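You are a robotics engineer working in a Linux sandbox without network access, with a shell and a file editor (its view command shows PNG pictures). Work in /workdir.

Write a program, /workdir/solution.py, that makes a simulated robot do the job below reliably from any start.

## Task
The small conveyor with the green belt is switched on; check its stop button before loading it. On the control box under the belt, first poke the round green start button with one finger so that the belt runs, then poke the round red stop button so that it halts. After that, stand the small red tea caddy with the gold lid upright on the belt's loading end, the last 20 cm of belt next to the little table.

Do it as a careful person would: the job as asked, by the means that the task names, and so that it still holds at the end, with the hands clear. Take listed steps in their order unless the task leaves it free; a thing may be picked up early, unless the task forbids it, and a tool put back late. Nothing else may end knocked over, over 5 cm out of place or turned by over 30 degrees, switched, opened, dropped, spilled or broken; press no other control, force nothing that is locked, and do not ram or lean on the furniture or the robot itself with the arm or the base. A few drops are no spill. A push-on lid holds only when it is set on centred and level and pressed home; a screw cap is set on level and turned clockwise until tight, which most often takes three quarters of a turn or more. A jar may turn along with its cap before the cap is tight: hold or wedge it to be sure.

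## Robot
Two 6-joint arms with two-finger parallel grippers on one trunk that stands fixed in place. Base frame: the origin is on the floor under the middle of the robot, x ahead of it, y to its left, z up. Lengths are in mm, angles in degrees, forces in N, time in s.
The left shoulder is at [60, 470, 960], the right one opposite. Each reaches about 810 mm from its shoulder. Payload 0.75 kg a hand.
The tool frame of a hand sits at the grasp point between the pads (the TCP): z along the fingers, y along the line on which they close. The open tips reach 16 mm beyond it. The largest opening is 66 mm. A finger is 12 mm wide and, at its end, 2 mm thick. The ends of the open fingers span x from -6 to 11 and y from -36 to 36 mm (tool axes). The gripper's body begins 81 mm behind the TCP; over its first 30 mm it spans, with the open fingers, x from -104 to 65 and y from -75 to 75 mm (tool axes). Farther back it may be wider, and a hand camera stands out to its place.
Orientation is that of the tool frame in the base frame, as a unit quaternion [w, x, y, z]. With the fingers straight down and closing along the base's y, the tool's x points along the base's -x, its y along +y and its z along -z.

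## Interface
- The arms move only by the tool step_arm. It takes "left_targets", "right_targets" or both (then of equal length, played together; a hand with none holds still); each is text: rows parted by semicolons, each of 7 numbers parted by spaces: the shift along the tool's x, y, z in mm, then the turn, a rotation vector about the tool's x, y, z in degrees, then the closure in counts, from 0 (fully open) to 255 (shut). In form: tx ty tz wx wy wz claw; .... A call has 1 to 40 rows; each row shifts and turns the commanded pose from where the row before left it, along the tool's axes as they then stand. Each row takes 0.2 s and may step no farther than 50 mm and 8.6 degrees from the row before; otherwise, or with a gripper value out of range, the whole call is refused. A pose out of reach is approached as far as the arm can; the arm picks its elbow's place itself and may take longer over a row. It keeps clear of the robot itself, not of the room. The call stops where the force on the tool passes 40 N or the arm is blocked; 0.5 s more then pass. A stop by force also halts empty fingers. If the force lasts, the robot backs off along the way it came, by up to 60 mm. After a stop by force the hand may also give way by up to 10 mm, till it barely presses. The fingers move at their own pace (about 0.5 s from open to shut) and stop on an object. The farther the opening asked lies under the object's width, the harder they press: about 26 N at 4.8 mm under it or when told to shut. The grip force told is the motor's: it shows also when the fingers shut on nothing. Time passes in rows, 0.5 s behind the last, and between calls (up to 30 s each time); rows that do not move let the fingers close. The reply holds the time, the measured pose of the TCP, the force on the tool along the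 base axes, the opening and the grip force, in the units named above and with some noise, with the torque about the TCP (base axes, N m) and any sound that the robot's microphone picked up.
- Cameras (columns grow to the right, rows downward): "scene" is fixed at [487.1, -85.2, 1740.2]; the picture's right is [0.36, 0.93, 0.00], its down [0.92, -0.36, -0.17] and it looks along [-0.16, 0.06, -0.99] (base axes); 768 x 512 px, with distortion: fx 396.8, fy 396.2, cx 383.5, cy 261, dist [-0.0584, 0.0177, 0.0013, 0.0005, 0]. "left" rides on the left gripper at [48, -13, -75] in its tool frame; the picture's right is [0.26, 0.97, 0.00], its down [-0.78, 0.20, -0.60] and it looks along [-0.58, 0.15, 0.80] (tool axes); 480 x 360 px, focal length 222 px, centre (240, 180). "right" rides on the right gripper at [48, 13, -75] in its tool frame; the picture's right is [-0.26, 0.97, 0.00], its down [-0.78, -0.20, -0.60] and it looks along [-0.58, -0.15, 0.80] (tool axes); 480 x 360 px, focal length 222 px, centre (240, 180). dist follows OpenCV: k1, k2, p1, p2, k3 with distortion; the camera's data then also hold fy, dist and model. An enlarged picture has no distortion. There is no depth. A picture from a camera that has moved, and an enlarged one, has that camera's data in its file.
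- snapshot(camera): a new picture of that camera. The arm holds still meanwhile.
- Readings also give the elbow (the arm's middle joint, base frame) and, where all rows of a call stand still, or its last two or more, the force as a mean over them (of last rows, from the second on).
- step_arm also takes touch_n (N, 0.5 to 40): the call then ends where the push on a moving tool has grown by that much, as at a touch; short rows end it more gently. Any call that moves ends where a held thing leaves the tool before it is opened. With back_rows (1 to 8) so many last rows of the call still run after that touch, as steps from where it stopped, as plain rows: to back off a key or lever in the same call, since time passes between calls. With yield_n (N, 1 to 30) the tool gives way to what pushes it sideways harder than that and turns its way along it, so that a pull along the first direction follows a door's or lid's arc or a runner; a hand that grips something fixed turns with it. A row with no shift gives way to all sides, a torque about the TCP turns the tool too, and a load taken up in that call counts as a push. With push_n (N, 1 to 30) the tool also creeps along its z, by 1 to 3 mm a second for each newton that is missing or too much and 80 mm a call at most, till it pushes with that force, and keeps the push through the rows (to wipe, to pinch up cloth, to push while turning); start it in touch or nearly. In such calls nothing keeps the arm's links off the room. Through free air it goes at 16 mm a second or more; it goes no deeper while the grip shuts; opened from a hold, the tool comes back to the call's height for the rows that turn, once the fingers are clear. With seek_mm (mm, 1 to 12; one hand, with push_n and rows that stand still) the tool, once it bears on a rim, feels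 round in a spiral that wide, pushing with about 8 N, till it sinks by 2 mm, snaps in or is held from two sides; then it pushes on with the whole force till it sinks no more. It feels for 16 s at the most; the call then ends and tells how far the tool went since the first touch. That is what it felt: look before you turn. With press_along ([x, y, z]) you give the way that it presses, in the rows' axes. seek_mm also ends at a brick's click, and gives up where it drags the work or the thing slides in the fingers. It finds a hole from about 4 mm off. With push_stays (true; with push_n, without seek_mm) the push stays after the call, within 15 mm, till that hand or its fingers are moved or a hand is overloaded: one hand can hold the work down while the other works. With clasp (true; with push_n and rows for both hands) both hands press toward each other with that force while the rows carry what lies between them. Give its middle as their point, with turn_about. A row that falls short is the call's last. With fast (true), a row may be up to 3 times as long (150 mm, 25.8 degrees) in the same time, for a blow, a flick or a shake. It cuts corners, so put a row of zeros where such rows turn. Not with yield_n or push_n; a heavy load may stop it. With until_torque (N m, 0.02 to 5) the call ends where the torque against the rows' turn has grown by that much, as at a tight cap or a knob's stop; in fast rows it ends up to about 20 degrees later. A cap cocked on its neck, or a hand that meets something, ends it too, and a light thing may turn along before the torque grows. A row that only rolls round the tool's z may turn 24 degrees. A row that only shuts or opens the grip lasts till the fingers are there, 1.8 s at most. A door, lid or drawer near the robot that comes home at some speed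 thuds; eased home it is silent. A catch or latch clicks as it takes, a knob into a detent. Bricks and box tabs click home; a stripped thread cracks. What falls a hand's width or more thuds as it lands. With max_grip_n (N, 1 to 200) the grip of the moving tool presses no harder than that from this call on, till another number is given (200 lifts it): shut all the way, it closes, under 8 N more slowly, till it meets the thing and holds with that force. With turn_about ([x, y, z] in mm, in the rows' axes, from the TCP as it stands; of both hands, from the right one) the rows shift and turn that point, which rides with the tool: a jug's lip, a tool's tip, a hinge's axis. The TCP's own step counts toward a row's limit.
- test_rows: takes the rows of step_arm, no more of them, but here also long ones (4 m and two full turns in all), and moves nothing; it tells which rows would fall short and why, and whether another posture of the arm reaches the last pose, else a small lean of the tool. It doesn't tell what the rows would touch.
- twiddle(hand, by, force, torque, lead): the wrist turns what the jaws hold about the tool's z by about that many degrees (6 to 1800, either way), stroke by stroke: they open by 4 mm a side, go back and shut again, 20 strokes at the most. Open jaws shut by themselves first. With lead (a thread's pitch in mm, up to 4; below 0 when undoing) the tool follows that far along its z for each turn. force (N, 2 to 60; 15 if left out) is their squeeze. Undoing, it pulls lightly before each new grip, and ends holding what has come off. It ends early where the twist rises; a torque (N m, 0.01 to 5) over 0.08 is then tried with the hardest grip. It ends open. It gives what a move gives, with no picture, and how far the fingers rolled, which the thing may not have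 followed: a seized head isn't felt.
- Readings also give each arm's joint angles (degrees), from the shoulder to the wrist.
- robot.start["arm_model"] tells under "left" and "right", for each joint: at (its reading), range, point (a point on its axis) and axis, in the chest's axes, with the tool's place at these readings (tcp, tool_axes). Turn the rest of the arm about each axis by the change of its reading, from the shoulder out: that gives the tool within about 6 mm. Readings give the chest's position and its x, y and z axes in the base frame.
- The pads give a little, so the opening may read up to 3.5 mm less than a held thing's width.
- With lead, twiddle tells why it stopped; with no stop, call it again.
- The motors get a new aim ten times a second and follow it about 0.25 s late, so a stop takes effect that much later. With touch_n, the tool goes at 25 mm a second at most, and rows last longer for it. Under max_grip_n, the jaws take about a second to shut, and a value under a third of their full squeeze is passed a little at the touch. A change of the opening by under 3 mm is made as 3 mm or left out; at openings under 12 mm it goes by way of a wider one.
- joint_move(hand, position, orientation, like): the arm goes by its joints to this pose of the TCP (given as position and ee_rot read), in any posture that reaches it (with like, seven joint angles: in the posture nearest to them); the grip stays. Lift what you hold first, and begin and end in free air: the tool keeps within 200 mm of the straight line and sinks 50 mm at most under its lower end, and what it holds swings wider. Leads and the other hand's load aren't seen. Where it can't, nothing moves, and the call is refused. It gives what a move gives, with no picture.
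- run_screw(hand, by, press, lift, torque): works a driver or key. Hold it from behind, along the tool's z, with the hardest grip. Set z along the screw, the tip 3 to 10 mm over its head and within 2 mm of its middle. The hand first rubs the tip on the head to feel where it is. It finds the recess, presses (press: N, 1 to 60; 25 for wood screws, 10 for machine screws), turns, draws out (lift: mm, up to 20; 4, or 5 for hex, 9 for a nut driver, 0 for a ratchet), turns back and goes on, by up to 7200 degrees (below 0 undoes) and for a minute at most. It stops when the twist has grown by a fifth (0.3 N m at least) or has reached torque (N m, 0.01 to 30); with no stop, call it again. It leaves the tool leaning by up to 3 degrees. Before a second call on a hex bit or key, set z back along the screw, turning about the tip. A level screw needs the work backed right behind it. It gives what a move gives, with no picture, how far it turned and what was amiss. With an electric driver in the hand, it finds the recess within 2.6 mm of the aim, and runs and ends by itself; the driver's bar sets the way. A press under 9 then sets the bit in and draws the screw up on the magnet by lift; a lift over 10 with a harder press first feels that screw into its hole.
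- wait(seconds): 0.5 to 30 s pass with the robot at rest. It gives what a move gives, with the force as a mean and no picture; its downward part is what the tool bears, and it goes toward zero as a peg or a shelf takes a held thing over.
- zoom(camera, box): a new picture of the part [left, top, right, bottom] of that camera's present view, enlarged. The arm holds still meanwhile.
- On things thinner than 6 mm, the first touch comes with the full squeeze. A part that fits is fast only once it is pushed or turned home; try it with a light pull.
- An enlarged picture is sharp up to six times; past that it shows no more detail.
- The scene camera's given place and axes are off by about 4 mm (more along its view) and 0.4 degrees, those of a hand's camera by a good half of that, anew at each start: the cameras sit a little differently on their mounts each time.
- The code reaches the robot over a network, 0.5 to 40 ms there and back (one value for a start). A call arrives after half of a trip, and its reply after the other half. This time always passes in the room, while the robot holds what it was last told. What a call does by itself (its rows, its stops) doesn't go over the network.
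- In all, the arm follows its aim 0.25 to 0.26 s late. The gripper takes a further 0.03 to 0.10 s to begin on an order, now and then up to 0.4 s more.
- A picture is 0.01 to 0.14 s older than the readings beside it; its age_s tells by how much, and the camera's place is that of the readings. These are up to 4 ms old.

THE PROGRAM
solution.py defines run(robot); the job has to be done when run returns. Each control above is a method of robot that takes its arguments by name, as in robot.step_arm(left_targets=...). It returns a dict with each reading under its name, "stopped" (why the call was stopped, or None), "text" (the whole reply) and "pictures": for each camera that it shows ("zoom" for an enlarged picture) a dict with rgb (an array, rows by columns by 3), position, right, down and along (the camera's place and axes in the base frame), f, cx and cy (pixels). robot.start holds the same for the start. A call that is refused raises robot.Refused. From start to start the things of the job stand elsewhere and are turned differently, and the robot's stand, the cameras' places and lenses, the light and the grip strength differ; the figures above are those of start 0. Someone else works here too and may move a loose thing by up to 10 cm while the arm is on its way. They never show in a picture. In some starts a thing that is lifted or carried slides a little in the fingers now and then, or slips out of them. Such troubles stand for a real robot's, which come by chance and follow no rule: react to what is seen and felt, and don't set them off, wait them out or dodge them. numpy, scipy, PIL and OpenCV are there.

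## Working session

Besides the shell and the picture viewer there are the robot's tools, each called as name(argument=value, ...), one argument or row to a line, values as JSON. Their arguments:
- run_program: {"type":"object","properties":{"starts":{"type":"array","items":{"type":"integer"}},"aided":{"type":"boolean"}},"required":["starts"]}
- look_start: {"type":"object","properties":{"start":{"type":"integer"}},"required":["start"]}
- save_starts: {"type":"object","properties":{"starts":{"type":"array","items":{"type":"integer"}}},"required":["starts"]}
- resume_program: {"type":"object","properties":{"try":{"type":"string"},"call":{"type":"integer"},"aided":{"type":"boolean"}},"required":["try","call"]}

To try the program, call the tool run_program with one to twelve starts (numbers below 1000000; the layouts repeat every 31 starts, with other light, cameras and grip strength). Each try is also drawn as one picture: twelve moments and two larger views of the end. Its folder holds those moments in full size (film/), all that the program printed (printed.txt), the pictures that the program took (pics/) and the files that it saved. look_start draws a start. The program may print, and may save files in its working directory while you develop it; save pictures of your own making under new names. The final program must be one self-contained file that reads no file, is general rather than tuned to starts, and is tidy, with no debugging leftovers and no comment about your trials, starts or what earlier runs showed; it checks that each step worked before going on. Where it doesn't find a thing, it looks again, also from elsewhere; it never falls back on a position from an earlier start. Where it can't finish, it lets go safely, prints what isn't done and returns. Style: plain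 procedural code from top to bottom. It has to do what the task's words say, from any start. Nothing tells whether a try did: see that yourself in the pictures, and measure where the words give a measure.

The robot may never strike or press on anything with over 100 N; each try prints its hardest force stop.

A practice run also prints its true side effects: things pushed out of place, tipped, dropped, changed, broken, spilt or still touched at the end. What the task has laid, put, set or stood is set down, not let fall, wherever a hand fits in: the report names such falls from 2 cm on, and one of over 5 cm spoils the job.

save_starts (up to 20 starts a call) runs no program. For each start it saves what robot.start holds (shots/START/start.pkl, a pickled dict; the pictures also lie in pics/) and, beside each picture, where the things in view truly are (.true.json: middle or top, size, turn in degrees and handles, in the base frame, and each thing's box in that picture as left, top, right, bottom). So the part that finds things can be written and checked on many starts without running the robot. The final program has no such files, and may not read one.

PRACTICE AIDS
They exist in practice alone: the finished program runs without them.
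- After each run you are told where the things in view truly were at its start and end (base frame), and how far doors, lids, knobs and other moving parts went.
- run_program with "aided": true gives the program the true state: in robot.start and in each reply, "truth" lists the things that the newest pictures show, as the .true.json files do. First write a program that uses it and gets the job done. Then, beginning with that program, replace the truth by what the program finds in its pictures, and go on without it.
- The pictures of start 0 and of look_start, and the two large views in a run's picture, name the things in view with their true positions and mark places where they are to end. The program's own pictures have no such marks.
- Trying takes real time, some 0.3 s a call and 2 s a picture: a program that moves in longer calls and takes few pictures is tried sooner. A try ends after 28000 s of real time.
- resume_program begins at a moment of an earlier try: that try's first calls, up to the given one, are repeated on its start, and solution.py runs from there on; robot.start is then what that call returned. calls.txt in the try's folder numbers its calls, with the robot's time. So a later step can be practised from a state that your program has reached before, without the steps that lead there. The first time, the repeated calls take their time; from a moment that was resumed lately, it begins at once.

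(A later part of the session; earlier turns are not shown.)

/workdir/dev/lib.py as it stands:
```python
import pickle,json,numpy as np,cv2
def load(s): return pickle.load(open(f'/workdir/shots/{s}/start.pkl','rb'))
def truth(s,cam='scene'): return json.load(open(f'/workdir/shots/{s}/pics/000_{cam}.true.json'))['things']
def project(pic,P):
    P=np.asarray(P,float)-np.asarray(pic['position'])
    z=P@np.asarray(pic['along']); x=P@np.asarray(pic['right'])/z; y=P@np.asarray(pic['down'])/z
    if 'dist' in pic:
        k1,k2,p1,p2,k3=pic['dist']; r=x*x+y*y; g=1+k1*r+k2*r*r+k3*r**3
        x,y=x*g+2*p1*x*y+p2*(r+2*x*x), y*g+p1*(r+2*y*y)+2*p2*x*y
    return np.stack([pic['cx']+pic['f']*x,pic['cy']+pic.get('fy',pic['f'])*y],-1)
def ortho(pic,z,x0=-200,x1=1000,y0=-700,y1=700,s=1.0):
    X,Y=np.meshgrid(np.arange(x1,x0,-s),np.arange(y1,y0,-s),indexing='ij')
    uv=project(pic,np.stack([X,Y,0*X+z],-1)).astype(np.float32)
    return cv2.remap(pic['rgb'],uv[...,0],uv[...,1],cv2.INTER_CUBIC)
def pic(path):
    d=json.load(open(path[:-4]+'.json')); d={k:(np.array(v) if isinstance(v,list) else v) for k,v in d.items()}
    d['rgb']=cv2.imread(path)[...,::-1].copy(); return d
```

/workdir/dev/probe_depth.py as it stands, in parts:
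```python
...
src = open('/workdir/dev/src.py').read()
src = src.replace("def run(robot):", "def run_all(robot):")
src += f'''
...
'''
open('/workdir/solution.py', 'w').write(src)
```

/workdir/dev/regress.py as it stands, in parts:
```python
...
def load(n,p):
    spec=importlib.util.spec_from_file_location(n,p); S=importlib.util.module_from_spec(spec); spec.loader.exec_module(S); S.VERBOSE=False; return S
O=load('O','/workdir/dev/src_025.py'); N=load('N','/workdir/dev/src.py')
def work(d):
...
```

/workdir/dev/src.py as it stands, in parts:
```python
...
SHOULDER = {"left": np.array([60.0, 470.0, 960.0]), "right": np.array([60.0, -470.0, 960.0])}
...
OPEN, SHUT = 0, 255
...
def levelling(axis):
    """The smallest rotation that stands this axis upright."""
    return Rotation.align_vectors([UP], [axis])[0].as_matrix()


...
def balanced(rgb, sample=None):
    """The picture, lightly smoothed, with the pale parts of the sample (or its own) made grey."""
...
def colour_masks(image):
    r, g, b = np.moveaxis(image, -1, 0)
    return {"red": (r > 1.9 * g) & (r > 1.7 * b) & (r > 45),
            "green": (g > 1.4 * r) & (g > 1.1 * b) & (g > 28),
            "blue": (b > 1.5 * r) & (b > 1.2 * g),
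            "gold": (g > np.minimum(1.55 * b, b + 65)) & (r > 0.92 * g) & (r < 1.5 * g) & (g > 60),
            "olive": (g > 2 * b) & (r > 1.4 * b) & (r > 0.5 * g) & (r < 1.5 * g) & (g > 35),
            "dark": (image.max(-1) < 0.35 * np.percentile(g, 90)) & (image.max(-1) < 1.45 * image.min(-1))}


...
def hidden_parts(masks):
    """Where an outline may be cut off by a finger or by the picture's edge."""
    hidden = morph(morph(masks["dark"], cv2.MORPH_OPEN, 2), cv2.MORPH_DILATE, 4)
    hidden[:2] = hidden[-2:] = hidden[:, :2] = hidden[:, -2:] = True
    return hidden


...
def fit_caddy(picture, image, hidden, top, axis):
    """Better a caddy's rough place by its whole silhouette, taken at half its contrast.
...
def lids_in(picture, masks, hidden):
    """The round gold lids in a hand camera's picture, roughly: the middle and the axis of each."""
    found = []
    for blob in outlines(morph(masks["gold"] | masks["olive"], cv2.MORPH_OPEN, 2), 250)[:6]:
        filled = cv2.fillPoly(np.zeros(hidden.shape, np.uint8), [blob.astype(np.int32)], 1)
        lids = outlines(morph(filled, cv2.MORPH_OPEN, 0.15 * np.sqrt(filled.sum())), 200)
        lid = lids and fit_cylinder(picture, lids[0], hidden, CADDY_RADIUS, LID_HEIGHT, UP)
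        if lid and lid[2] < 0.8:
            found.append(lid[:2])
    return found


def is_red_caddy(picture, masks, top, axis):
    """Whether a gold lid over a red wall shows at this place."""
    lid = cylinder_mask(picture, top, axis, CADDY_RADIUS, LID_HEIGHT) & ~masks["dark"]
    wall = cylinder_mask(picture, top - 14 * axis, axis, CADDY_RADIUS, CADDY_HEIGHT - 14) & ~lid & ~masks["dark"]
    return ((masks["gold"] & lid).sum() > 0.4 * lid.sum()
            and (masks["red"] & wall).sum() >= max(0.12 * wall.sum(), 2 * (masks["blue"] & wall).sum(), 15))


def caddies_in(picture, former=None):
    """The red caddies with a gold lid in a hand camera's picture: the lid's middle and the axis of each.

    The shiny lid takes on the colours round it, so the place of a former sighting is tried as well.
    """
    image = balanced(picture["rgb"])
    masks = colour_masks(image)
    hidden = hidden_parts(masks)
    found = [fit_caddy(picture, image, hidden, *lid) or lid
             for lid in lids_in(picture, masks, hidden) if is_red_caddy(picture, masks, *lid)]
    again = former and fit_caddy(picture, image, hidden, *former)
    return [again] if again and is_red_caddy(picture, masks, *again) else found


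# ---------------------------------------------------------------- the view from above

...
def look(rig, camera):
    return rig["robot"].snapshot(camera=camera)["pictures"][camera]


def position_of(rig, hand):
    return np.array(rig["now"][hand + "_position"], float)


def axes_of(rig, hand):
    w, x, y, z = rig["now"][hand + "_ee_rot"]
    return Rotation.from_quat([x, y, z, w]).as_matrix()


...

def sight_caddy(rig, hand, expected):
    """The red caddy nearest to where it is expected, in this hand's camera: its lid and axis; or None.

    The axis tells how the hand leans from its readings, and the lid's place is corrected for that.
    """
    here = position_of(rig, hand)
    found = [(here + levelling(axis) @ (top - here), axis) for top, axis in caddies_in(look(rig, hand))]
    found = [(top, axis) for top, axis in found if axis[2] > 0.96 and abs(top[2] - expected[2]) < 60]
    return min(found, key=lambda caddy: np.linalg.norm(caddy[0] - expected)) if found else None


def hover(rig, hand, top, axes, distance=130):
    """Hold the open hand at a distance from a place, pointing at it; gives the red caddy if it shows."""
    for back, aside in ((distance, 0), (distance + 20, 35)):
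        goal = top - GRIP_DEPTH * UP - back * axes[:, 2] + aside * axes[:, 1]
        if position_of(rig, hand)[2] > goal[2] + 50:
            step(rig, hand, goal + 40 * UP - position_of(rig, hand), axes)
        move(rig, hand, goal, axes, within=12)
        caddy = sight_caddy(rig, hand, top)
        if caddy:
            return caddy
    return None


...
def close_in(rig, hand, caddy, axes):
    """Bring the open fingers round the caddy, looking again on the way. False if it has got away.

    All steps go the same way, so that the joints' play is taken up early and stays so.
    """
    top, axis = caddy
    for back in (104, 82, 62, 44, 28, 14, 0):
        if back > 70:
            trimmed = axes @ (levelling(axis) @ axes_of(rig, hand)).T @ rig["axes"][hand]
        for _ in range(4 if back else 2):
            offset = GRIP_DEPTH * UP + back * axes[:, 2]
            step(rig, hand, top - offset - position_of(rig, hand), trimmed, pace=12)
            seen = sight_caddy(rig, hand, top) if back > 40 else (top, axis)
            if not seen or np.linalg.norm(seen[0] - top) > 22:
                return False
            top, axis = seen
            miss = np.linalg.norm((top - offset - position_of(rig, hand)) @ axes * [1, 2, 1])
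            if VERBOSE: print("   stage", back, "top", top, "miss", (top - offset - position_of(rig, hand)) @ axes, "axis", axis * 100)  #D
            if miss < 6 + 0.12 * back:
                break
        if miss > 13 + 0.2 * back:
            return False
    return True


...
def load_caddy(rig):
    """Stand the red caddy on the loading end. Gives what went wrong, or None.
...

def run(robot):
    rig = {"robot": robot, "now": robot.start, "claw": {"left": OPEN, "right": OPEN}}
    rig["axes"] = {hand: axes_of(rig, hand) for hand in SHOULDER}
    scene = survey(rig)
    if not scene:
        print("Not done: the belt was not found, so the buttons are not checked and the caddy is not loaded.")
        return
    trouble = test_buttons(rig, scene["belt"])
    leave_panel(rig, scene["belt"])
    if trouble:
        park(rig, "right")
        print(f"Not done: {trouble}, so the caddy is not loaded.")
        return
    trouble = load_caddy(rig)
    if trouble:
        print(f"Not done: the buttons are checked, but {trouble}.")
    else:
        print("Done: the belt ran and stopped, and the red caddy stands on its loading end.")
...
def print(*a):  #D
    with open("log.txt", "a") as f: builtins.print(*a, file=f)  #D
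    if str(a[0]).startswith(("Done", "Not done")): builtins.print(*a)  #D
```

```bash
cd /workdir && cat > dev/regress2.py <<'E'
import pickle,numpy as np
np.set_printoptions(precision=1,suppress=True,linewidth=200)
R=pickle.load(open('/tmp/reg.pkl','rb'))
c={}
def inc(k,f=None):
    c.setdefault(k,[]).append(f)
for f,pos,o,n,t,prev in R:
    f=f[14:].replace('/pics','')
    d=np.linalg.norm(n[0][0]-pos) if n else (np.linalg.norm(o[0][0]-pos) if o else 0)
    if not o and not n: inc('none',f)
    elif o and not n: inc('lost',(f,round(d),o[0][0]))
    elif n and not o: inc('gained',(f,round(d)))
    else:
        e=min(np.linalg.norm(a[0]-o[0][0]) for a in n)
        inc('same' if e<1.5 else 'diff',(f,round(d),round(e,1), prev and np.linalg.norm(prev[0]-o[0][0]).round(1), prev and np.linalg.norm(prev[0]-n[0][0]).round(1)))
    if len(n)>1: inc('multi',f)
    if t is not None:
        if t and n:
            e=min(np.linalg.norm(a[0]-t[0][0]) for a in n)
            inc('tsame' if e<1.5 else 'tdiff',(f,round(d),round(e,1),np.linalg.norm(prev[0]-n[0][0]).round(1),np.linalg.norm(prev[0]-t[0][0]).round(1)))
        elif t: inc('tgain',(f,np.linalg.norm(t[0][0]-pos).round(),np.linalg.norm(prev[0]-t[0][0]).round(1)))
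print({k:len(v) for k,v in c.items()})
for k in ('lost','diff','multi','tdiff','tgain'):
    print(k)
    for x in c.get(k,[])[:45]: print('  ',x)
E
python3 dev/regress2.py | sed 's/np.float64//g'
```

```text
{'none': 89, 'same': 1618, 'tsame': 1464, 'diff': 182, 'tdiff': 71, 'gained': 33, 'lost': 1, 'tgain': 1}
lost
   ('012_start25/099_left.png', 82, array([331.8, 413. , 861.1]))
diff
   ('010_start0/166_right.png', 89, (11.6), (16.9), (5.7))
   ('010_start0/199_right.png', 89, (23.9), (30.2), (6.5))
   ('010_start0/241_right.png', 85, (32.3), (32.2), (3.2))
   ('011_start0/132_right.png', 82, (27.7), (363.2), (359.6))
   ('011_start1/130_right.png', 81, (26.8), (355.9), (349.7))
   ('011_start12/122_right.png', 103, (42.4), (68.8), (41.7))
   ('011_start17/153_right.png', 82, (41.9), (51.6), (40.3))
   ('011_start17/160_right.png', 82, (19.9), (342.8), (333.4))
   ('011_start22/153_right.png', 105, (47.7), (70.3), (40.9))
   ('011_start22/160_right.png', 83, (42.3), (338.6), (322.0))
   ('012_start10/085_right.png', 87, (26.9), (35.6), (39.9))
   ('012_start15/073_right.png', 244, (37.0), (132.6), (99.4))
   ('012_start19/146_right.png', 89, (48.7), (58.3), (41.0))
   ('012_start20/138_right.png', 87, (66.8), (69.3), (42.2))
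   ('012_start27/085_right.png', 86, (22.0), (34.7), (40.1))
   ('012_start41/081_right.png', 84, (16.2), (34.4), (42.0))
   ('012_start81/216_right.png', 89, (28.9), (49.3), (41.7))
   ('013_start126/084_right.png', 86, (60.4), (58.4), (40.9))
   ('013_start129/148_right.png', 88, (52.0), (61.9), (40.7))
   ('013_start130/083_right.png', 86, (21.0), (35.9), (42.1))
   ('013_start132/085_left.png', 83, (1.5), (26.6), (27.1))
   ('013_start135/133_right.png', 88, (16.5), (40.9), (39.1))
   ('013_start142/086_left.png', 83, (1.9), (24.6), (24.6))
   ('013_start147/107_right.png', 106, (48.2), (68.0), (40.1))
   ('014_start140/147_right.png', 88, (92.2), (88.5), (28.4))
   ('014_start148/085_right.png', 101, (44.3), (55.8), (29.0))
   ('014_start150/135_right.png', 88, (69.4), (68.9), (29.5))
   ('014_start152/153_right.png', 90, (44.9), (45.1), (24.8))
   ('014_start153/157_right.png', 86, (36.6), (36.2), (29.8))
   ('014_start154/089_right.png', 88, (25.1), (29.5), (29.1))
   ('014_start167/129_right.png', 89, (13.5), (30.6), (28.5))
   ('014_start170/137_right.png', 102, (38.8), (55.0), (30.6))
   ('014_start172/079_left.png', 83, (1.6), (31.2), (31.4))
   ('014_start172/109_left.png', 84, (1.6), (30.6), (29.6))
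   ('014_start172/154_right.png', 106, (67.9), (84.4), (30.6))
   ('014_start175/131_right.png', 88, (24.5), (31.7), (30.5))
   ('014_start177/098_left.png', 84, (2.6), (30.1), (29.7))
   ('014_start177/201_right.png', 102, (20.9), (57.4), (52.0))
   ('015_start128/136_right.png', 89, (26.8), (26.9), (0.6))
   ('015_start170/134_right.png', 98, (41.9), (50.5), (9.5))
   ('015_start170/137_right.png', 104, (34.5), (45.0), (27.6))
   ('015_start172/083_left.png', 82, (2.2), (33.3), (32.8))
   ('015_start172/155_right.png', 89, (66.3), (65.1), (1.3))
   ('015_start172/159_right.png', 107, (53.8), (73.6), (34.2))
   ('015_start177/154_right.png', 89, (51.1), (51.4), (4.3))
multi
tdiff
   ('010_start0/255_right.png', 149, (2.3), (7.3), (5.7))
   ('011_start0/111_right.png', 178, (2.0), (6.5), (6.0))
   ('011_start17/079_left.png', 80, (11.0), (25.6), (14.8))
   ('011_start3/085_left.png', 80, (3.9), (23.8), (27.0))
   ('012_start15/101_left.png', 84, (11.3), (25.8), (15.5))
   ('012_start20/092_left.png', 84, (26.1), (26.5), (5.5))
   ('013_start128/145_right.png', 182, (8.2), (4.8), (8.7))
   ('013_start129/072_left.png', 179, (1.5), (5.2), (4.3))
   ('013_start129/103_left.png', 83, (2.9), (24.0), (24.0))
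   ('013_start132/085_left.png', 83, (10.8), (27.1), (17.1))
   ('013_start133/084_left.png', 82, (3.4), (26.1), (29.2))
   ('013_start135/086_left.png', 84, (8.5), (25.5), (17.2))
   ('013_start147/064_left.png', 176, (3.3), (5.3), (5.6))
   ('013_start147/079_left.png', 84, (3.9), (25.9), (29.2))
   ('014_start128/087_left.png', 83, (28.3), (28.9), (10.1))
   ('014_start140/102_left.png', 86, (15.5), (29.0), (14.6))
   ('014_start167/069_left.png', 176, (4.4), (5.1), (5.4))
   ('014_start172/109_left.png', 84, (15.6), (29.6), (15.2))
   ('015_start128/091_left.png', 84, (35.8), (32.5), (10.6))
   ('015_start170/122_right.png', 178, (2.1), (7.5), (6.9))
   ('015_start170/134_right.png', 98, (13.5), (9.5), (6.6))
   ('015_start172/113_left.png', 82, (4.3), (33.2), (31.9))
   ('015_start186/151_right.png', 84, (1.6), (3.9), (2.3))
   ('015_start189/087_left.png', 82, (4.4), (2.5), (2.9))
   ('015_start189/090_left.png', 80, (7.4), (33.3), (26.0))
   ('015_start193/090_left.png', 85, (10.7), (31.3), (21.4))
   ('016_start310/071_left.png', 175, (2.3), (4.9), (4.8))
   ('016_start310/089_left.png', 173, (4.2), (4.6), (6.5))
   ('016_start310/137_right.png', 181, (3.6), (7.5), (7.2))
   ('016_start311/081_right.png', 99, (14.5), (11.5), (5.6))
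   ('016_start312/081_right.png', 83, (1.7), (4.3), (2.7))
   ('016_start313/090_left.png', 87, (2.9), (4.5), (2.5))
   ('016_start319/090_left.png', 91, (1.7), (18.0), (19.4))
   ('016_start319/130_left.png', 82, (29.1), (32.0), (9.3))
   ('021_start322/095_left.png', 172, (9.3), (5.7), (8.3))
   ('021_start322/108_left.png', 86, (1.8), (3.4), (2.7))
   ('021_start322/142_left.png', 90, (3.2), (20.1), (23.1))
   ('021_start322/172_left.png', 83, (1.7), (0.6), (2.1))
   ('021_start322/175_left.png', 84, (26.0), (30.3), (6.3))
   ('021_start322/217_right.png', 85, (3.7), (4.7), (8.0))
   ('021_start324/074_left.png', 179, (3.8), (4.9), (4.3))
   ('021_start327/094_left.png', 84, (15.1), (30.2), (15.7))
   ('021_start329/081_left.png', 83, (1.6), (1.8), (1.9))
   ('021_start329/084_left.png', 81, (19.1), (32.7), (14.6))
   ('021_start329/126_right.png', 105, (15.0), (17.8), (3.0))
tgain
   ('012_start25/099_left.png', (89.0), (21.0))
```

```bash
cd /workdir && sed -i 's/    if not o and not n: inc/    if 0<d<110: continue\n    if not o and not n: inc/' dev/regress2.py && python3 dev/regress2.py | sed 's/np.float64//g'
```

```text
{'none': 89, 'same': 1400, 'tsame': 1100, 'tdiff': 19, 'diff': 8, 'gained': 9}
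lost
diff
   ('012_start15/073_right.png', 244, (37.0), (132.6), (99.4))
   ('025_start369/234_right.png', 125, (52.4), (52.1), (0.4))
   ('025_start369/266_right.png', 125, (51.2), (50.6), (0.6))
   ('025_start369/285_right.png', 125, (51.7), (51.4), (0.3))
   ('025_start369/304_right.png', 125, (53.5), (53.4), (0.3))
   ('025_start369/323_right.png', 125, (51.2), (50.5), (0.8))
   ('025_start369/337_right.png', 238, (14.9), (18.8), (4.7))
   ('025_start369/370_right.png', 125, (50.9), (50.1), (0.9))
multi
tdiff
   ('010_start0/255_right.png', 149, (2.3), (7.3), (5.7))
   ('011_start0/111_right.png', 178, (2.0), (6.5), (6.0))
   ('013_start128/145_right.png', 182, (8.2), (4.8), (8.7))
   ('013_start129/072_left.png', 179, (1.5), (5.2), (4.3))
   ('013_start147/064_left.png', 176, (3.3), (5.3), (5.6))
   ('014_start167/069_left.png', 176, (4.4), (5.1), (5.4))
   ('015_start170/122_right.png', 178, (2.1), (7.5), (6.9))
   ('016_start310/071_left.png', 175, (2.3), (4.9), (4.8))
   ('016_start310/089_left.png', 173, (4.2), (4.6), (6.5))
   ('016_start310/137_right.png', 181, (3.6), (7.5), (7.2))
   ('021_start322/095_left.png', 172, (9.3), (5.7), (8.3))
   ('021_start324/074_left.png', 179, (3.8), (4.9), (4.3))
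   ('022_start322/076_left.png', 175, (6.2), (5.1), (6.2))
   ('022_start322/138_left.png', 177, (2.0), (4.2), (4.3))
   ('023_start338/168_right.png', 185, (1.8), (6.2), (5.4))
   ('023_start341/135_right.png', 183, (12.0), (9.0), (11.4))
   ('024_start353/064_left.png', 178, (1.7), (4.3), (3.8))
   ('024_start355/083_left.png', 179, (8.4), (5.2), (7.7))
   ('024_start355/100_left.png', 177, (7.7), (4.9), (8.8))
tgain
```

```bash
cd /workdir && python3 - <<'E'
s=open('dev/src.py').read()
old=s[s.index("def caddies_in(picture, former=None):"):s.index("# ---------------------------------------------------------------- the view from above")]
new='''def caddy_in(picture, former):
    """The red caddy with a gold lid in a hand camera's picture: its lid's middle and its axis; or None.

    The shiny lid takes on the colours round it, so the places of former sightings are tried as well.
    """
    image = balanced(picture["rgb"])
    masks = colour_masks(image)
    hidden = hidden_parts(masks)
    lids = [lid for lid in lids_in(picture, masks, hidden) if is_red_caddy(picture, masks, *lid)]
    for guess in lids + former:
        fit = fit_caddy(picture, image, hidden, *guess)
        if fit and is_red_caddy(picture, masks, *fit):
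            return fit
    return lids[0] if lids else None


'''
s=s.replace(old,new)
old=s[s.index("def sight_caddy("):s.index("def hover(")]
new='''def sight_caddy(rig, hand, top, axis=None):
    """The red caddy in this hand's camera: its lid's middle and its axis; or None.

    It is expected at the height of top, and with this axis if it was seen there before.
    The axis tells how the hand leans from its readings, and the lid's place is corrected for that.
    """
    here = position_of(rig, hand)
    former = [] if axis is None else [(here + levelling(axis).T @ (top - here), axis)]
    caddy = caddy_in(look(rig, hand), former)
    if not caddy:
        return None
    seen, axis = here + levelling(caddy[1]) @ (caddy[0] - here), caddy[1]
    return (seen, axis) if axis[2] > 0.96 and abs(seen[2] - top[2]) < 60 else None


'''
s=s.replace(old,new)
s=s.replace("seen = sight_caddy(rig, hand, top) if back > 40","seen = sight_caddy(rig, hand, top, axis) if back > 40")
s=s.replace('''            "olive": (g > 2 * b) & (r > 1.4 * b) & (r > 0.5 * g) & (r < 1.5 * g) & (g > 35),
''','''            "olive": (g > 2 * b) & (r > 1.4 * b) & (r > 0.5 * g) & (r < 1.5 * g) & (g > 35),
''')
s=s.replace('''    """The round gold lids in a hand camera's picture, roughly: the middle and the axis of each."""
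''','''    """The round gold lids in a hand camera's picture, roughly: the middle and the axis of each.

    Where a lid mirrors the belt it looks olive.
    """
''')
open('dev/src.py','w').write(s)
E
grep -n "caddies_in" dev/src.py
cat > /tmp/t3.py <<'E'
import sys,glob,numpy as np
sys.path.insert(0,'/workdir/dev')
import lib, importlib.util
spec=importlib.util.spec_from_file_location('S','/workdir/dev/src.py'); S=importlib.util.module_from_spec(spec); spec.loader.exec_module(S)
S.VERBOSE=False
cm=S.colour_masks
def noolive(im):
    m=cm(im); m['olive']=m['gold']; return m
for name,fn in (('olive',cm),('plain',noolive)):
    S.colour_masks=fn; prev=[]
    for n in (226,228,230,232,234,245,247,346,348,350,352):
        r=S.caddy_in(lib.pic(f'/workdir/runs/025_start369/pics/{n}_right.png'),prev if n not in (226,245,346) else [])
        print(name,n,r and (r[0],r[1]*100)); prev=[r] if r else []
# false positives of the seed when nothing is there
S.colour_masks=cm
p=lib.pic('/workdir/runs/025_start369/pics/232_right.png'); true=S.caddy_in(p,[])
S.lids_in=lambda *a: []
for d in ([0,0],[5,0],[10,0],[0,10],[0,-15],[15,15],[25,0],[0,30],[-40,0],[60,60]):
    r=S.caddy_in(p,[(true[0]+[*d,0],true[1])]); print(d, r and r[0]-true[0])
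E
python3 /tmp/t3.py
```

```text
olive 226 (array([602.9, -32.1, 830.3]), array([ 4.1, -4.5, 99.8]))
olive 228 (array([606.4, -31.8, 833.7]), array([ 3.1, -5.1, 99.8]))
olive 230 (array([606.3, -32.4, 834.7]), array([ 3.9, -3.8, 99.9]))
olive 232 (array([606.1, -32.3, 834.9]), array([ 3.1, -4.7, 99.8]))
olive 234 (array([605.8, -32.3, 834.8]), array([ 2.3, -4.2, 99.9]))
olive 245 (array([603.1, -31.9, 829.8]), array([ 3.2, -4.3, 99.9]))
olive 247 (array([606.4, -32.5, 834. ]), array([ 2.9, -4.4, 99.9]))
olive 346 (array([602.8, -32. , 830.5]), array([ 4. , -4.8, 99.8]))
olive 348 (array([606.6, -32.5, 834.3]), array([ 3.3, -4.9, 99.8]))
olive 350 (array([605.7, -32. , 835. ]), array([ 3. , -3.5, 99.9]))
olive 352 (array([606. , -32.1, 834.5]), array([ 3.3, -4.6, 99.8]))
plain 226 (array([602.9, -32.1, 830.3]), array([ 4.1, -4.5, 99.8]))
plain 228 (array([606.4, -31.8, 833.7]), array([ 3.1, -5.1, 99.8]))
plain 230 (array([606.3, -32.4, 834.7]), array([ 3.9, -3.8, 99.9]))
plain 232 (array([606.1, -32.2, 834.9]), array([ 3.1, -4.7, 99.8]))
plain 234 (array([605.8, -32.3, 834.8]), array([ 2.3, -4.2, 99.9]))
plain 245 (array([603.1, -31.9, 829.8]), array([ 3.2, -4.2, 99.9]))
plain 247 (array([606.4, -32.5, 834. ]), array([ 3.3, -4.3, 99.9]))
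plain 346 (array([602.7, -32. , 830.5]), array([ 3.9, -4.8, 99.8]))
plain 348 (array([606.6, -32.5, 834.3]), array([ 3.3, -4.9, 99.8]))
plain 350 (array([605.7, -32. , 835. ]), array([ 3. , -3.5, 99.9]))
plain 352 (array([606. , -32.1, 834.5]), array([ 3.3, -4.6, 99.8]))
[0, 0] [-0.  0. -0.]
[5, 0] [-0.  0. -0.]
[10, 0] [ 0.9 -0.4 -0.3]
[0, 10] None
[0, -15] None
[15, 15] None
[25, 0] None
[0, 30] None
[-40, 0] None
[60, 60] None
```

```bash
cd /workdir && cat > dev/probe_load.py <<'E'
src = open('/workdir/dev/src.py').read()
src = src.replace("def run(robot):", "def run_all(robot):")
src += '''
def run(robot):
    rig = {"robot": robot, "now": robot.start, "claw": {"left": OPEN, "right": OPEN}}
    rig["axes"] = {hand: axes_of(rig, hand) for hand in SHOULDER}
    print("Done?", load_caddy(rig))
'''
open('/workdir/solution.py', 'w').write(src)
E
python3 dev/probe_load.py; sed -n 186,200p runs/025_start369/calls.txt; ls runs | tail -3
```

```text
186 175.8 s snapshot
187 176.9 s step_arm
188 179.7 s step_arm
189 181.2 s step_arm
190 182.6 s step_arm
191 183.7 s step_arm
192 187.3 s step_arm
193 188.2 s step_arm
194 188.3 s snapshot
195 188.7 s zoom
196 188.8 s zoom
197 192.0 s step_arm
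198 192.8 s step_arm
199 192.8 s snapshot
200 194.3 s step_arm
025_start367
025_start368
025_start369
```

resume_program(
  try="025_start369",
  call=223,
)

```text
start 369: the program ran to its end; ended at 263 s after 49 calls; force stops 0; side effects: none; picture: runs/026_start369/film.png
truly, at the start (base frame, mm): date coder start button middle [469.0, -150.0, 708.0], slid to -0.0 (shut 0.0, open 5.0); date coder stop button middle [469.0, -200.0, 708.0], slid to -0.0 (shut 0.0, open 5.0); small tea caddy middle [411.0, 196.0, 818.0], turned 117.0 degrees; date coder infeed top [670.0, -120.0, 800.0], turned -90.0 degrees; small tea caddy middle [490.0, 300.0, 818.0], turned 90.0 degrees; date coder power switch middle [463.0, -80.0, 700.0], turned to 90.0 degrees (shut 0.0, open 90.0)
truly, at the end (base frame, mm): date coder start button middle [469.0, -150.0, 708.0], slid to -0.0 (shut 0.0, open 5.0); date coder stop button middle [469.0, -200.0, 708.0], slid to -0.0 (shut 0.0, open 5.0); small tea caddy middle [663.0, -89.0, 818.0], turned 78.0 degrees; date coder infeed top [670.0, -120.0, 800.0], turned -90.0 degrees; ink cartridge middle [480.0, -660.0, 832.0], turned -90.0 degrees; small tea caddy middle [490.0, 300.0, 818.0], turned 90.0 degrees
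truly, parts that move: date coder start button slides from 0 (shut) to 5 (open) mm: -0 at the start, -0 to 5 on the way, -0 at the end; date coder stop button slides from 0 (shut) to 5 (open) mm: -0 at the start, -0 to 5 on the way, -0 at the end; date coder power switch turns from 0 (shut) to 90 (open) degrees: 90 at the start, 90 to 90 on the way, 90 at the end
Done? None
```

View /workdir/runs/026_start369/film.png

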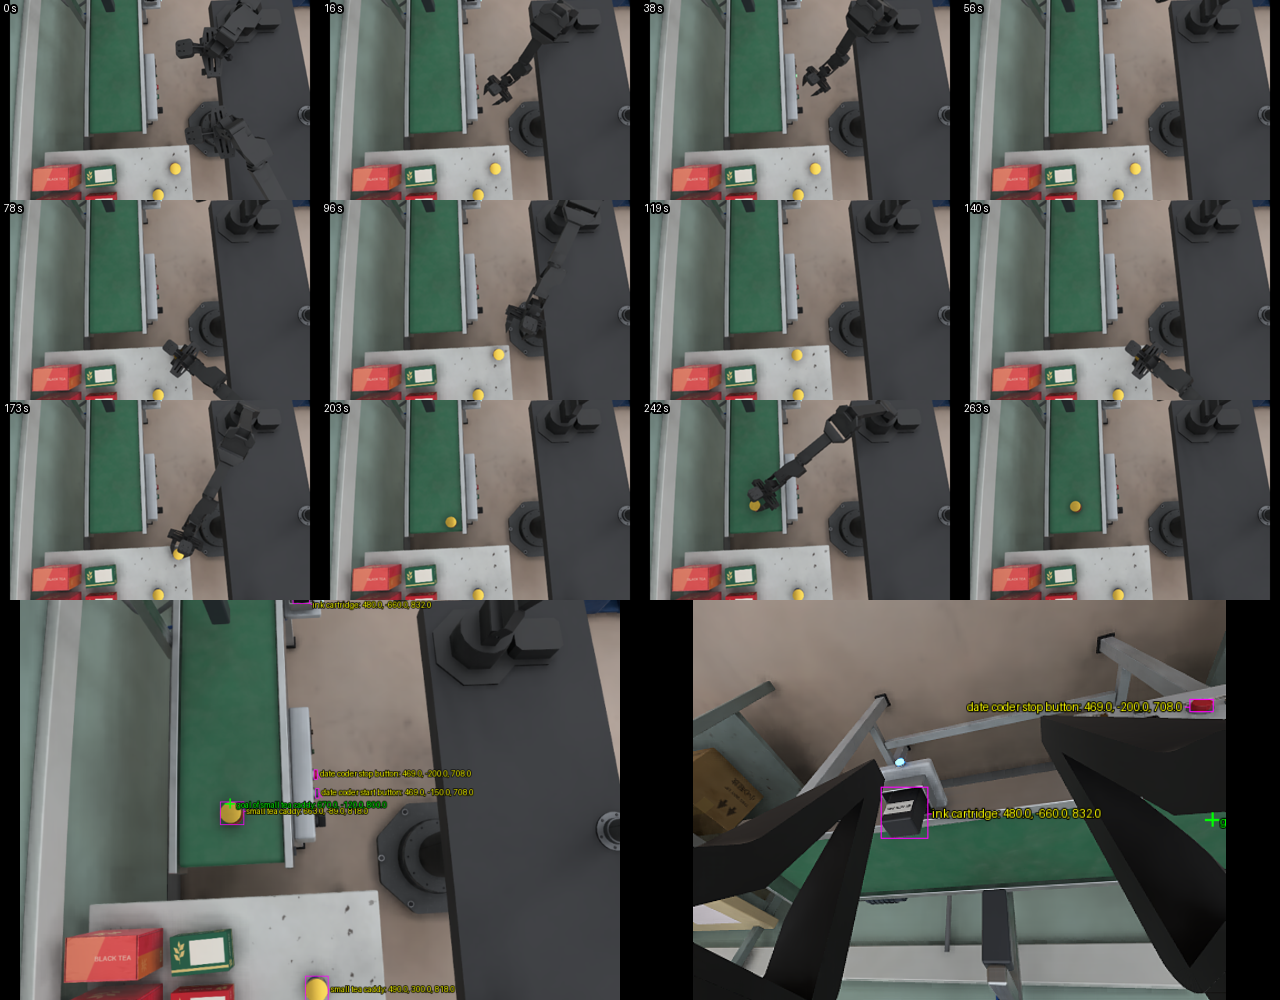

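```bash
cd /workdir && cut -c1-170 runs/026_start369/log.txt | head -90
```

```text
lids [array([593.2, -16.8, 836. ]), array([488.8, 295.9, 836. ])] [ 39.1 -88.1]
caddy at [593.2 -16.8 836. ] from end 39 -78
plan right [593.2 -16.8 836. ] to [651. -98. 836.] lift 32.0 swivel 0 pitch 40 wrist 547
t=220.8 r d=[227.4 419.2 -86.7] p=[514.1 -87.6 948.2] F=[-12.6 -10.7   0.4] w=66.0 q=[40 23  0 93 -3 14  3]   
t=221.5 r d=[  3.3   6.3 -38.6] p=[519.7 -80.3 911.9] F=[-8.3 -8.   2.6] w=66.0 q=[41 28  0 93 -6  9  5]   
      whole [603.4 -32.7 829.5][ 4.6 -4.5 99.8]0.12
HOVER off [ 13.9 -19.6  -4.6]
t=223.0 r d=[ 26.7  -7.7 -23.7] p=[544.7 -85.  885.7] F=[-14.9  -7.3   4.5] w=66.0 q=[ 37  34   0  89  35   9 -36]   
      whole [605.7 -32.2 834. ][ 3.1 -4.3 99.9]0.09
   stage 104 top [607.4 -34.5 833.8] miss [-4.3 -2.1 -2.5] axis [ 3.1 -4.3 99.9]
t=224.1 r d=[14.8  9.9 -9.2] p=[559.6 -76.4 877. ] F=[-16.3  -8.1   3.6] w=66.0 q=[ 37  37   0  85  30  10 -29]   
      whole [605.6 -31.6 834.4][ 3.4 -3.9 99.9]0.1
   stage 82 top [607.1 -33.3 834.2] miss [-0.8  2.1  1. ] axis [ 3.4 -3.9 99.9]
t=225.1 r d=[ 11.3  12.4 -12.9] p=[573.4 -66.1 863.9] F=[-15.9 -10.7   4.1] w=66.0 q=[ 37  41   0  80  28  10 -27]   
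      whole [605.5 -32.1 835. ][ 3.2 -3.9 99.9]0.1
   stage 62 top [606.4 -33.2 834.7] miss [ 0.1  3.7 -1.2] axis [ 3.2 -3.9 99.9]
t=226.2 r d=[  7.3  11.1 -10.9] p=[580.1 -54.7 851.9] F=[-17.  -10.9   4.6] w=66.0 q=[ 37  45   0  76  24  10 -22]   
      whole [605.3 -32.6 834.6][ 3.5 -4.2 99.8]0.09
   stage 44 top [605.9 -33.3 834.6] miss [-0.7 -0.4 -0.8] axis [ 3.5 -4.2 99.8]
t=227.3 r d=[ 9.5  7.5 -9.3] p=[589.7 -46.5 843.5] F=[-17.1 -12.7   4.5] w=66.0 q=[ 37  48   0  71  21  12 -20]   
   stage 28 top [605.9 -33.3 834.6] miss [ 1.  -0.4  0.2] axis [ 3.5 -4.2 99.8]
t=228.2 r d=[ 8.   6.3 -9.9] p=[597.6 -39.9 834.2] F=[-19.2 -11.9   4.2] w=66.0 q=[ 37  51   0  67  20  12 -18]   
   stage 14 top [605.9 -33.3 834.6] miss [ 0.5 -0.3  0.3] axis [ 3.5 -4.2 99.8]
t=229.2 r d=[ 8.3  6.6 -9.6] p=[605.9 -32.8 823.8] F=[-20.5 -13.5   5.2] w=66.0 q=[ 38  54   0  62  18  14 -17]   
   stage 0 top [605.9 -33.3 834.6] miss [-0.4 -0.4 -0.8] axis [ 3.5 -4.2 99.8]
GRASP right tcp-scene [ 12.7 -16.   -2.2]
t=230.5 r d=[0. 0. 0.] p=[606.7 -32.6 823.7] F=[-15.3 -10.3   5.2] w=45.0 q=[ 38  54   0  62  17  14 -15]   
t=231.7 r d=[ 0.  0. 32.] p=[603.7 -35.3 824. ] F=[12.1  6.3 -9. ] w=45.0 q=[ 38  54   0  62  14  17 -12]   
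t=232.9 r d=[ 0.   0.  31.7] p=[602.8 -35.4 851.2] F=[-2.1 -2.1 -9.1] w=45.0 q=[38 51  0 61 11 20 -9]   
t=233.6 r d=[0.  0.  4.5] p=[602.5 -35.2 856.6] F=[-0.7 -2.7 -9.5] w=45.0 q=[38 51  0 61 11 21 -9]   
HELD right kept 1.00 of 6143
t=235.1 r d=[ 62.  -78.6  -6.4] p=[ 664.9 -109.1  872.9] F=[-15.   -7.8  -2.1] w=45.0 q=[30 51  0 58 10 22 -8]   
t=236.2 r d=[-0. -0. -8.] p=[ 666.5 -108.5  874.8] F=[-10.5  -4.8   2.2] w=45.0 q=[30 51  0 58 11 21 -9]   
   over 51.1 bearing 2.25 free inf
t=237.4 r d=[-0. -0. -8.] p=[ 668.1 -108.3  871.5] F=[-10.7  -4.9   4.2] w=45.0 q=[ 30  52   0  58  11  20 -10]   
   over 47.8 bearing 4.24 free inf
t=238.6 r d=[-0. -0. -8.] p=[ 669.3 -107.9  866.6] F=[0.3 1.2 5. ] w=45.0 q=[ 30  52   0  58  12  20 -10]   
   over 42.9 bearing 5.01 free inf
t=239.8 r d=[-0. -0. -8.] p=[ 669.5 -107.8  859.9] F=[2.  1.7 5. ] w=45.0 q=[ 30  53   0  58  12  19 -11]   
   over 36.2 bearing 4.97 free inf
t=240.9 r d=[-0. -0. -8.] p=[ 669.6 -107.8  849.9] F=[-0.2  0.8  5. ] w=45.0 q=[ 30  54   0  58  13  18 -11]   
   over 26.2 bearing 4.98 free 4.97
t=242.1 r d=[-0. -0. -8.] p=[ 670.  -107.6  843.3] F=[1.2 1.6 5.1] w=45.0 q=[ 30  54   0  58  14  17 -12]   
   over 19.6 bearing 5.07 free 4.98
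t=243.2 r d=[-0. -0. -3.] p=[ 669.9 -107.7  839.4] F=[-0.8  0.4  4.8] w=45.0 q=[ 30  55   0  58  14  17 -12]   
   over 15.7 bearing 4.84 free 5.07
t=244.3 r d=[-0. -0. -3.] p=[ 669.8 -108.1  836.1] F=[0.2 0.7 5.1] w=45.0 q=[ 30  55   0  58  14  16 -13]   
   over 12.4 bearing 5.07 free 4.84
t=245.5 r d=[-0. -0. -3.] p=[ 669.8 -108.   833.7] F=[0.2 0.7 5.2] w=45.0 q=[ 30  55   0  58  14  16 -13]   
   over 10.0 bearing 5.17 free 5.07
t=246.7 r d=[-0. -0. -3.] p=[ 669.6 -108.4  828.9] F=[-6.1 -2.8  4.8] w=45.0 q=[ 30  56   0  58  15  16 -13]   
   over 5.2 bearing 4.75 free 5.17
t=247.8 r d=[-0. -0. -3.] p=[ 669.3 -108.6  825.1] F=[-10.1  -3.9   5.5] w=45.0 q=[ 30  56   0  58  15  16 -13]   
   over 1.4 bearing 5.46 free 4.75
t=248.9 r d=[-0. -0. -3.] p=[ 669.4 -108.3  823.5] F=[-19.6  -8.7   8. ] w=45.0 q=[ 30  56   0  58  15  15 -14]   
   over -0.2 bearing 7.97 free 5.46
t=250.1 r d=[-0. -0. -3.] p=[ 670.1 -108.   823.7] F=[-11.8  -5.    8.1] w=45.0 q=[ 30  56   0  58  16  15 -14]   
   over 0.0 bearing 8.05 free 5.46
t=251.2 r d=[-0. -0. -3.] p=[ 670.8 -107.9  823.4] F=[-16.8  -7.3  10.2] w=45.0 q=[ 30  57   0  58  16  15 -14]   
   over -0.3 bearing 10.23 free 5.46
t=252.4 r d=[-0. -0. -3.] p=[ 671.2 -107.7  823. ] F=[-16.3  -7.6  11.1] w=45.0 q=[ 30  57   0  58  16  14 -14]   
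   over -0.7 bearing 11.07 free 5.46
t=253.5 r d=[-0. -0. -3.] p=[ 672.  -107.4  823. ] F=[-17.9  -8.2  12.7] w=45.0 q=[ 30  57   0  58  17  14 -15]   
   over -0.7 bearing 12.66 free 5.46
t=254.3 r d=[ 0.  0. 12.] p=[ 672.  -107.5  823. ] F=[6.1 3.2 1.6] w=45.0 q=[ 30  57   0  58  16  14 -14]   
t=255.8 r d=[0. 0. 0.] p=[ 670.1 -108.1  820.4] F=[5.7 2.4 0.9] w=66.0 q=[ 30  57   0  58  15  15 -13]   
t=257.2 r d=[  0.    0.  109.6] p=[ 666.4 -110.6  895.1] F=[-2.1 -1.8 -7.8] w=66.0 q=[30 50  0 55  8 28 -6]   
t=258.3 r d=[ 0.   0.  34.9] p=[ 668.3 -109.7  930.8] F=[-1.8 -1.5 -8.8] w=66.0 q=[30 48  0 51  7 34 -4]   
t=261.7 r d=[-378.3 -390.3   99.2] p=[ 291.4 -494.5 1064.3] F=[11.6 -0.1  5.4] w=66.0 q=[ -7 -28   0 116   1  86  -7]   
t=262.4 r d=[ -1.4  -5.5 -34.3] p=[ 288.8 -500.7 1032.4] F=[8.6 0.1 7.2] w=66.0 q=[ -8 -28   0 122   1  80  -8]   
lids [array([661.2, -91. , 836. ]), array([488.8, 296. , 836. ])] [ 38.8 -88. ]
caddy at [661.2 -91.  836. ] from end 113 -10
Done? None
```

```bash
cd /workdir && grep -v '#D$' dev/src.py > solution.py && python3 -m py_compile solution.py && rm -rf __pycache__ && awk 'length>120' solution.py; cp solution.py dev/final_027.py; wc -l solution.py; grep -n "VERBOSE\|trace" solution.py; diff dev/final_024.py solution.py; python3 -m pyflakes solution.py 2>/dev/null
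```

```text
869 solution.py
119a120
>             "olive": (g > 2 * b) & (r > 1.4 * b) & (r > 0.5 * g) & (r < 1.5 * g) & (g > 35),
234,238c235,239
< def caddies_in(picture):
<     """The red caddies with a gold lid in a hand camera's picture: the lid's middle and the axis of each."""
<     image = balanced(picture["rgb"])
<     masks = colour_masks(image)
<     hidden = hidden_parts(masks)
---
> def lids_in(picture, masks, hidden):
>     """The round gold lids in a hand camera's picture, roughly: the middle and the axis of each.
> 
>     Where a lid mirrors the belt it looks olive.
>     """
240c241
<     for blob in outlines(morph(masks["gold"], cv2.MORPH_OPEN, 2), 250)[:6]:
---
>     for blob in outlines(morph(masks["gold"] | masks["olive"], cv2.MORPH_OPEN, 2), 250)[:6]:
244,251c245,246
<         if not lid or lid[2] > 0.8:
<             continue
<         top, axis, _ = lid
<         wall = cylinder_mask(picture, top - 14 * axis, axis, CADDY_RADIUS, CADDY_HEIGHT - 14)
<         wall &= ~hull_mask(hidden.shape, lids[0]) & ~masks["dark"]
<         red = (masks["red"] & wall).sum()
<         if red >= max(0.12 * wall.sum(), 2 * (masks["blue"] & wall).sum(), 15):
<             found.append(fit_caddy(picture, image, hidden, top, axis) or (top, axis))
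---
>         if lid and lid[2] < 0.8:
>             found.append(lid[:2])
254a250,273
> def is_red_caddy(picture, masks, top, axis):
>     """Whether a gold lid over a red wall shows at this place."""
>     lid = cylinder_mask(picture, top, axis, CADDY_RADIUS, LID_HEIGHT) & ~masks["dark"]
>     wall = cylinder_mask(picture, top - 14 * axis, axis, CADDY_RADIUS, CADDY_HEIGHT - 14) & ~lid & ~masks["dark"]
>     return ((masks["gold"] & lid).sum() > 0.4 * lid.sum()
>             and (masks["red"] & wall).sum() >= max(0.12 * wall.sum(), 2 * (masks["blue"] & wall).sum(), 15))
> 
> 
> def caddy_in(picture, former):
>     """The red caddy with a gold lid in a hand camera's picture: its lid's middle and its axis; or None.
> 
>     The shiny lid takes on the colours round it, so the places of former sightings are tried as well.
>     """
>     image = balanced(picture["rgb"])
>     masks = colour_masks(image)
>     hidden = hidden_parts(masks)
>     lids = [lid for lid in lids_in(picture, masks, hidden) if is_red_caddy(picture, masks, *lid)]
>     for guess in lids + former:
>         fit = fit_caddy(picture, image, hidden, *guess)
>         if fit and is_red_caddy(picture, masks, *fit):
>             return fit
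>     return lids[0] if lids else None
> 
> 
659,660c678,679
< def sight_caddy(rig, hand, expected):
<     """The red caddy nearest to where it is expected, in this hand's camera: its lid and axis; or None.
---
> def sight_caddy(rig, hand, top, axis=None):
>     """The red caddy in this hand's camera: its lid's middle and its axis; or None.
661a681
>     It is expected at the height of top, and with this axis if it was seen there before.
665,667c685,690
<     found = [(here + levelling(axis) @ (top - here), axis) for top, axis in caddies_in(look(rig, hand))]
<     found = [(top, axis) for top, axis in found if axis[2] > 0.96 and abs(top[2] - expected[2]) < 60]
<     return min(found, key=lambda caddy: np.linalg.norm(caddy[0] - expected)) if found else None
---
>     former = [] if axis is None else [(here + levelling(axis).T @ (top - here), axis)]
>     caddy = caddy_in(look(rig, hand), former)
>     if not caddy:
>         return None
>     seen, axis = here + levelling(caddy[1]) @ (caddy[0] - here), caddy[1]
>     return (seen, axis) if axis[2] > 0.96 and abs(seen[2] - top[2]) < 60 else None
718c741
<             seen = sight_caddy(rig, hand, top) if back > 40 else (top, axis)
---
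>             seen = sight_caddy(rig, hand, top, axis) if back > 40 else (top, axis)
```

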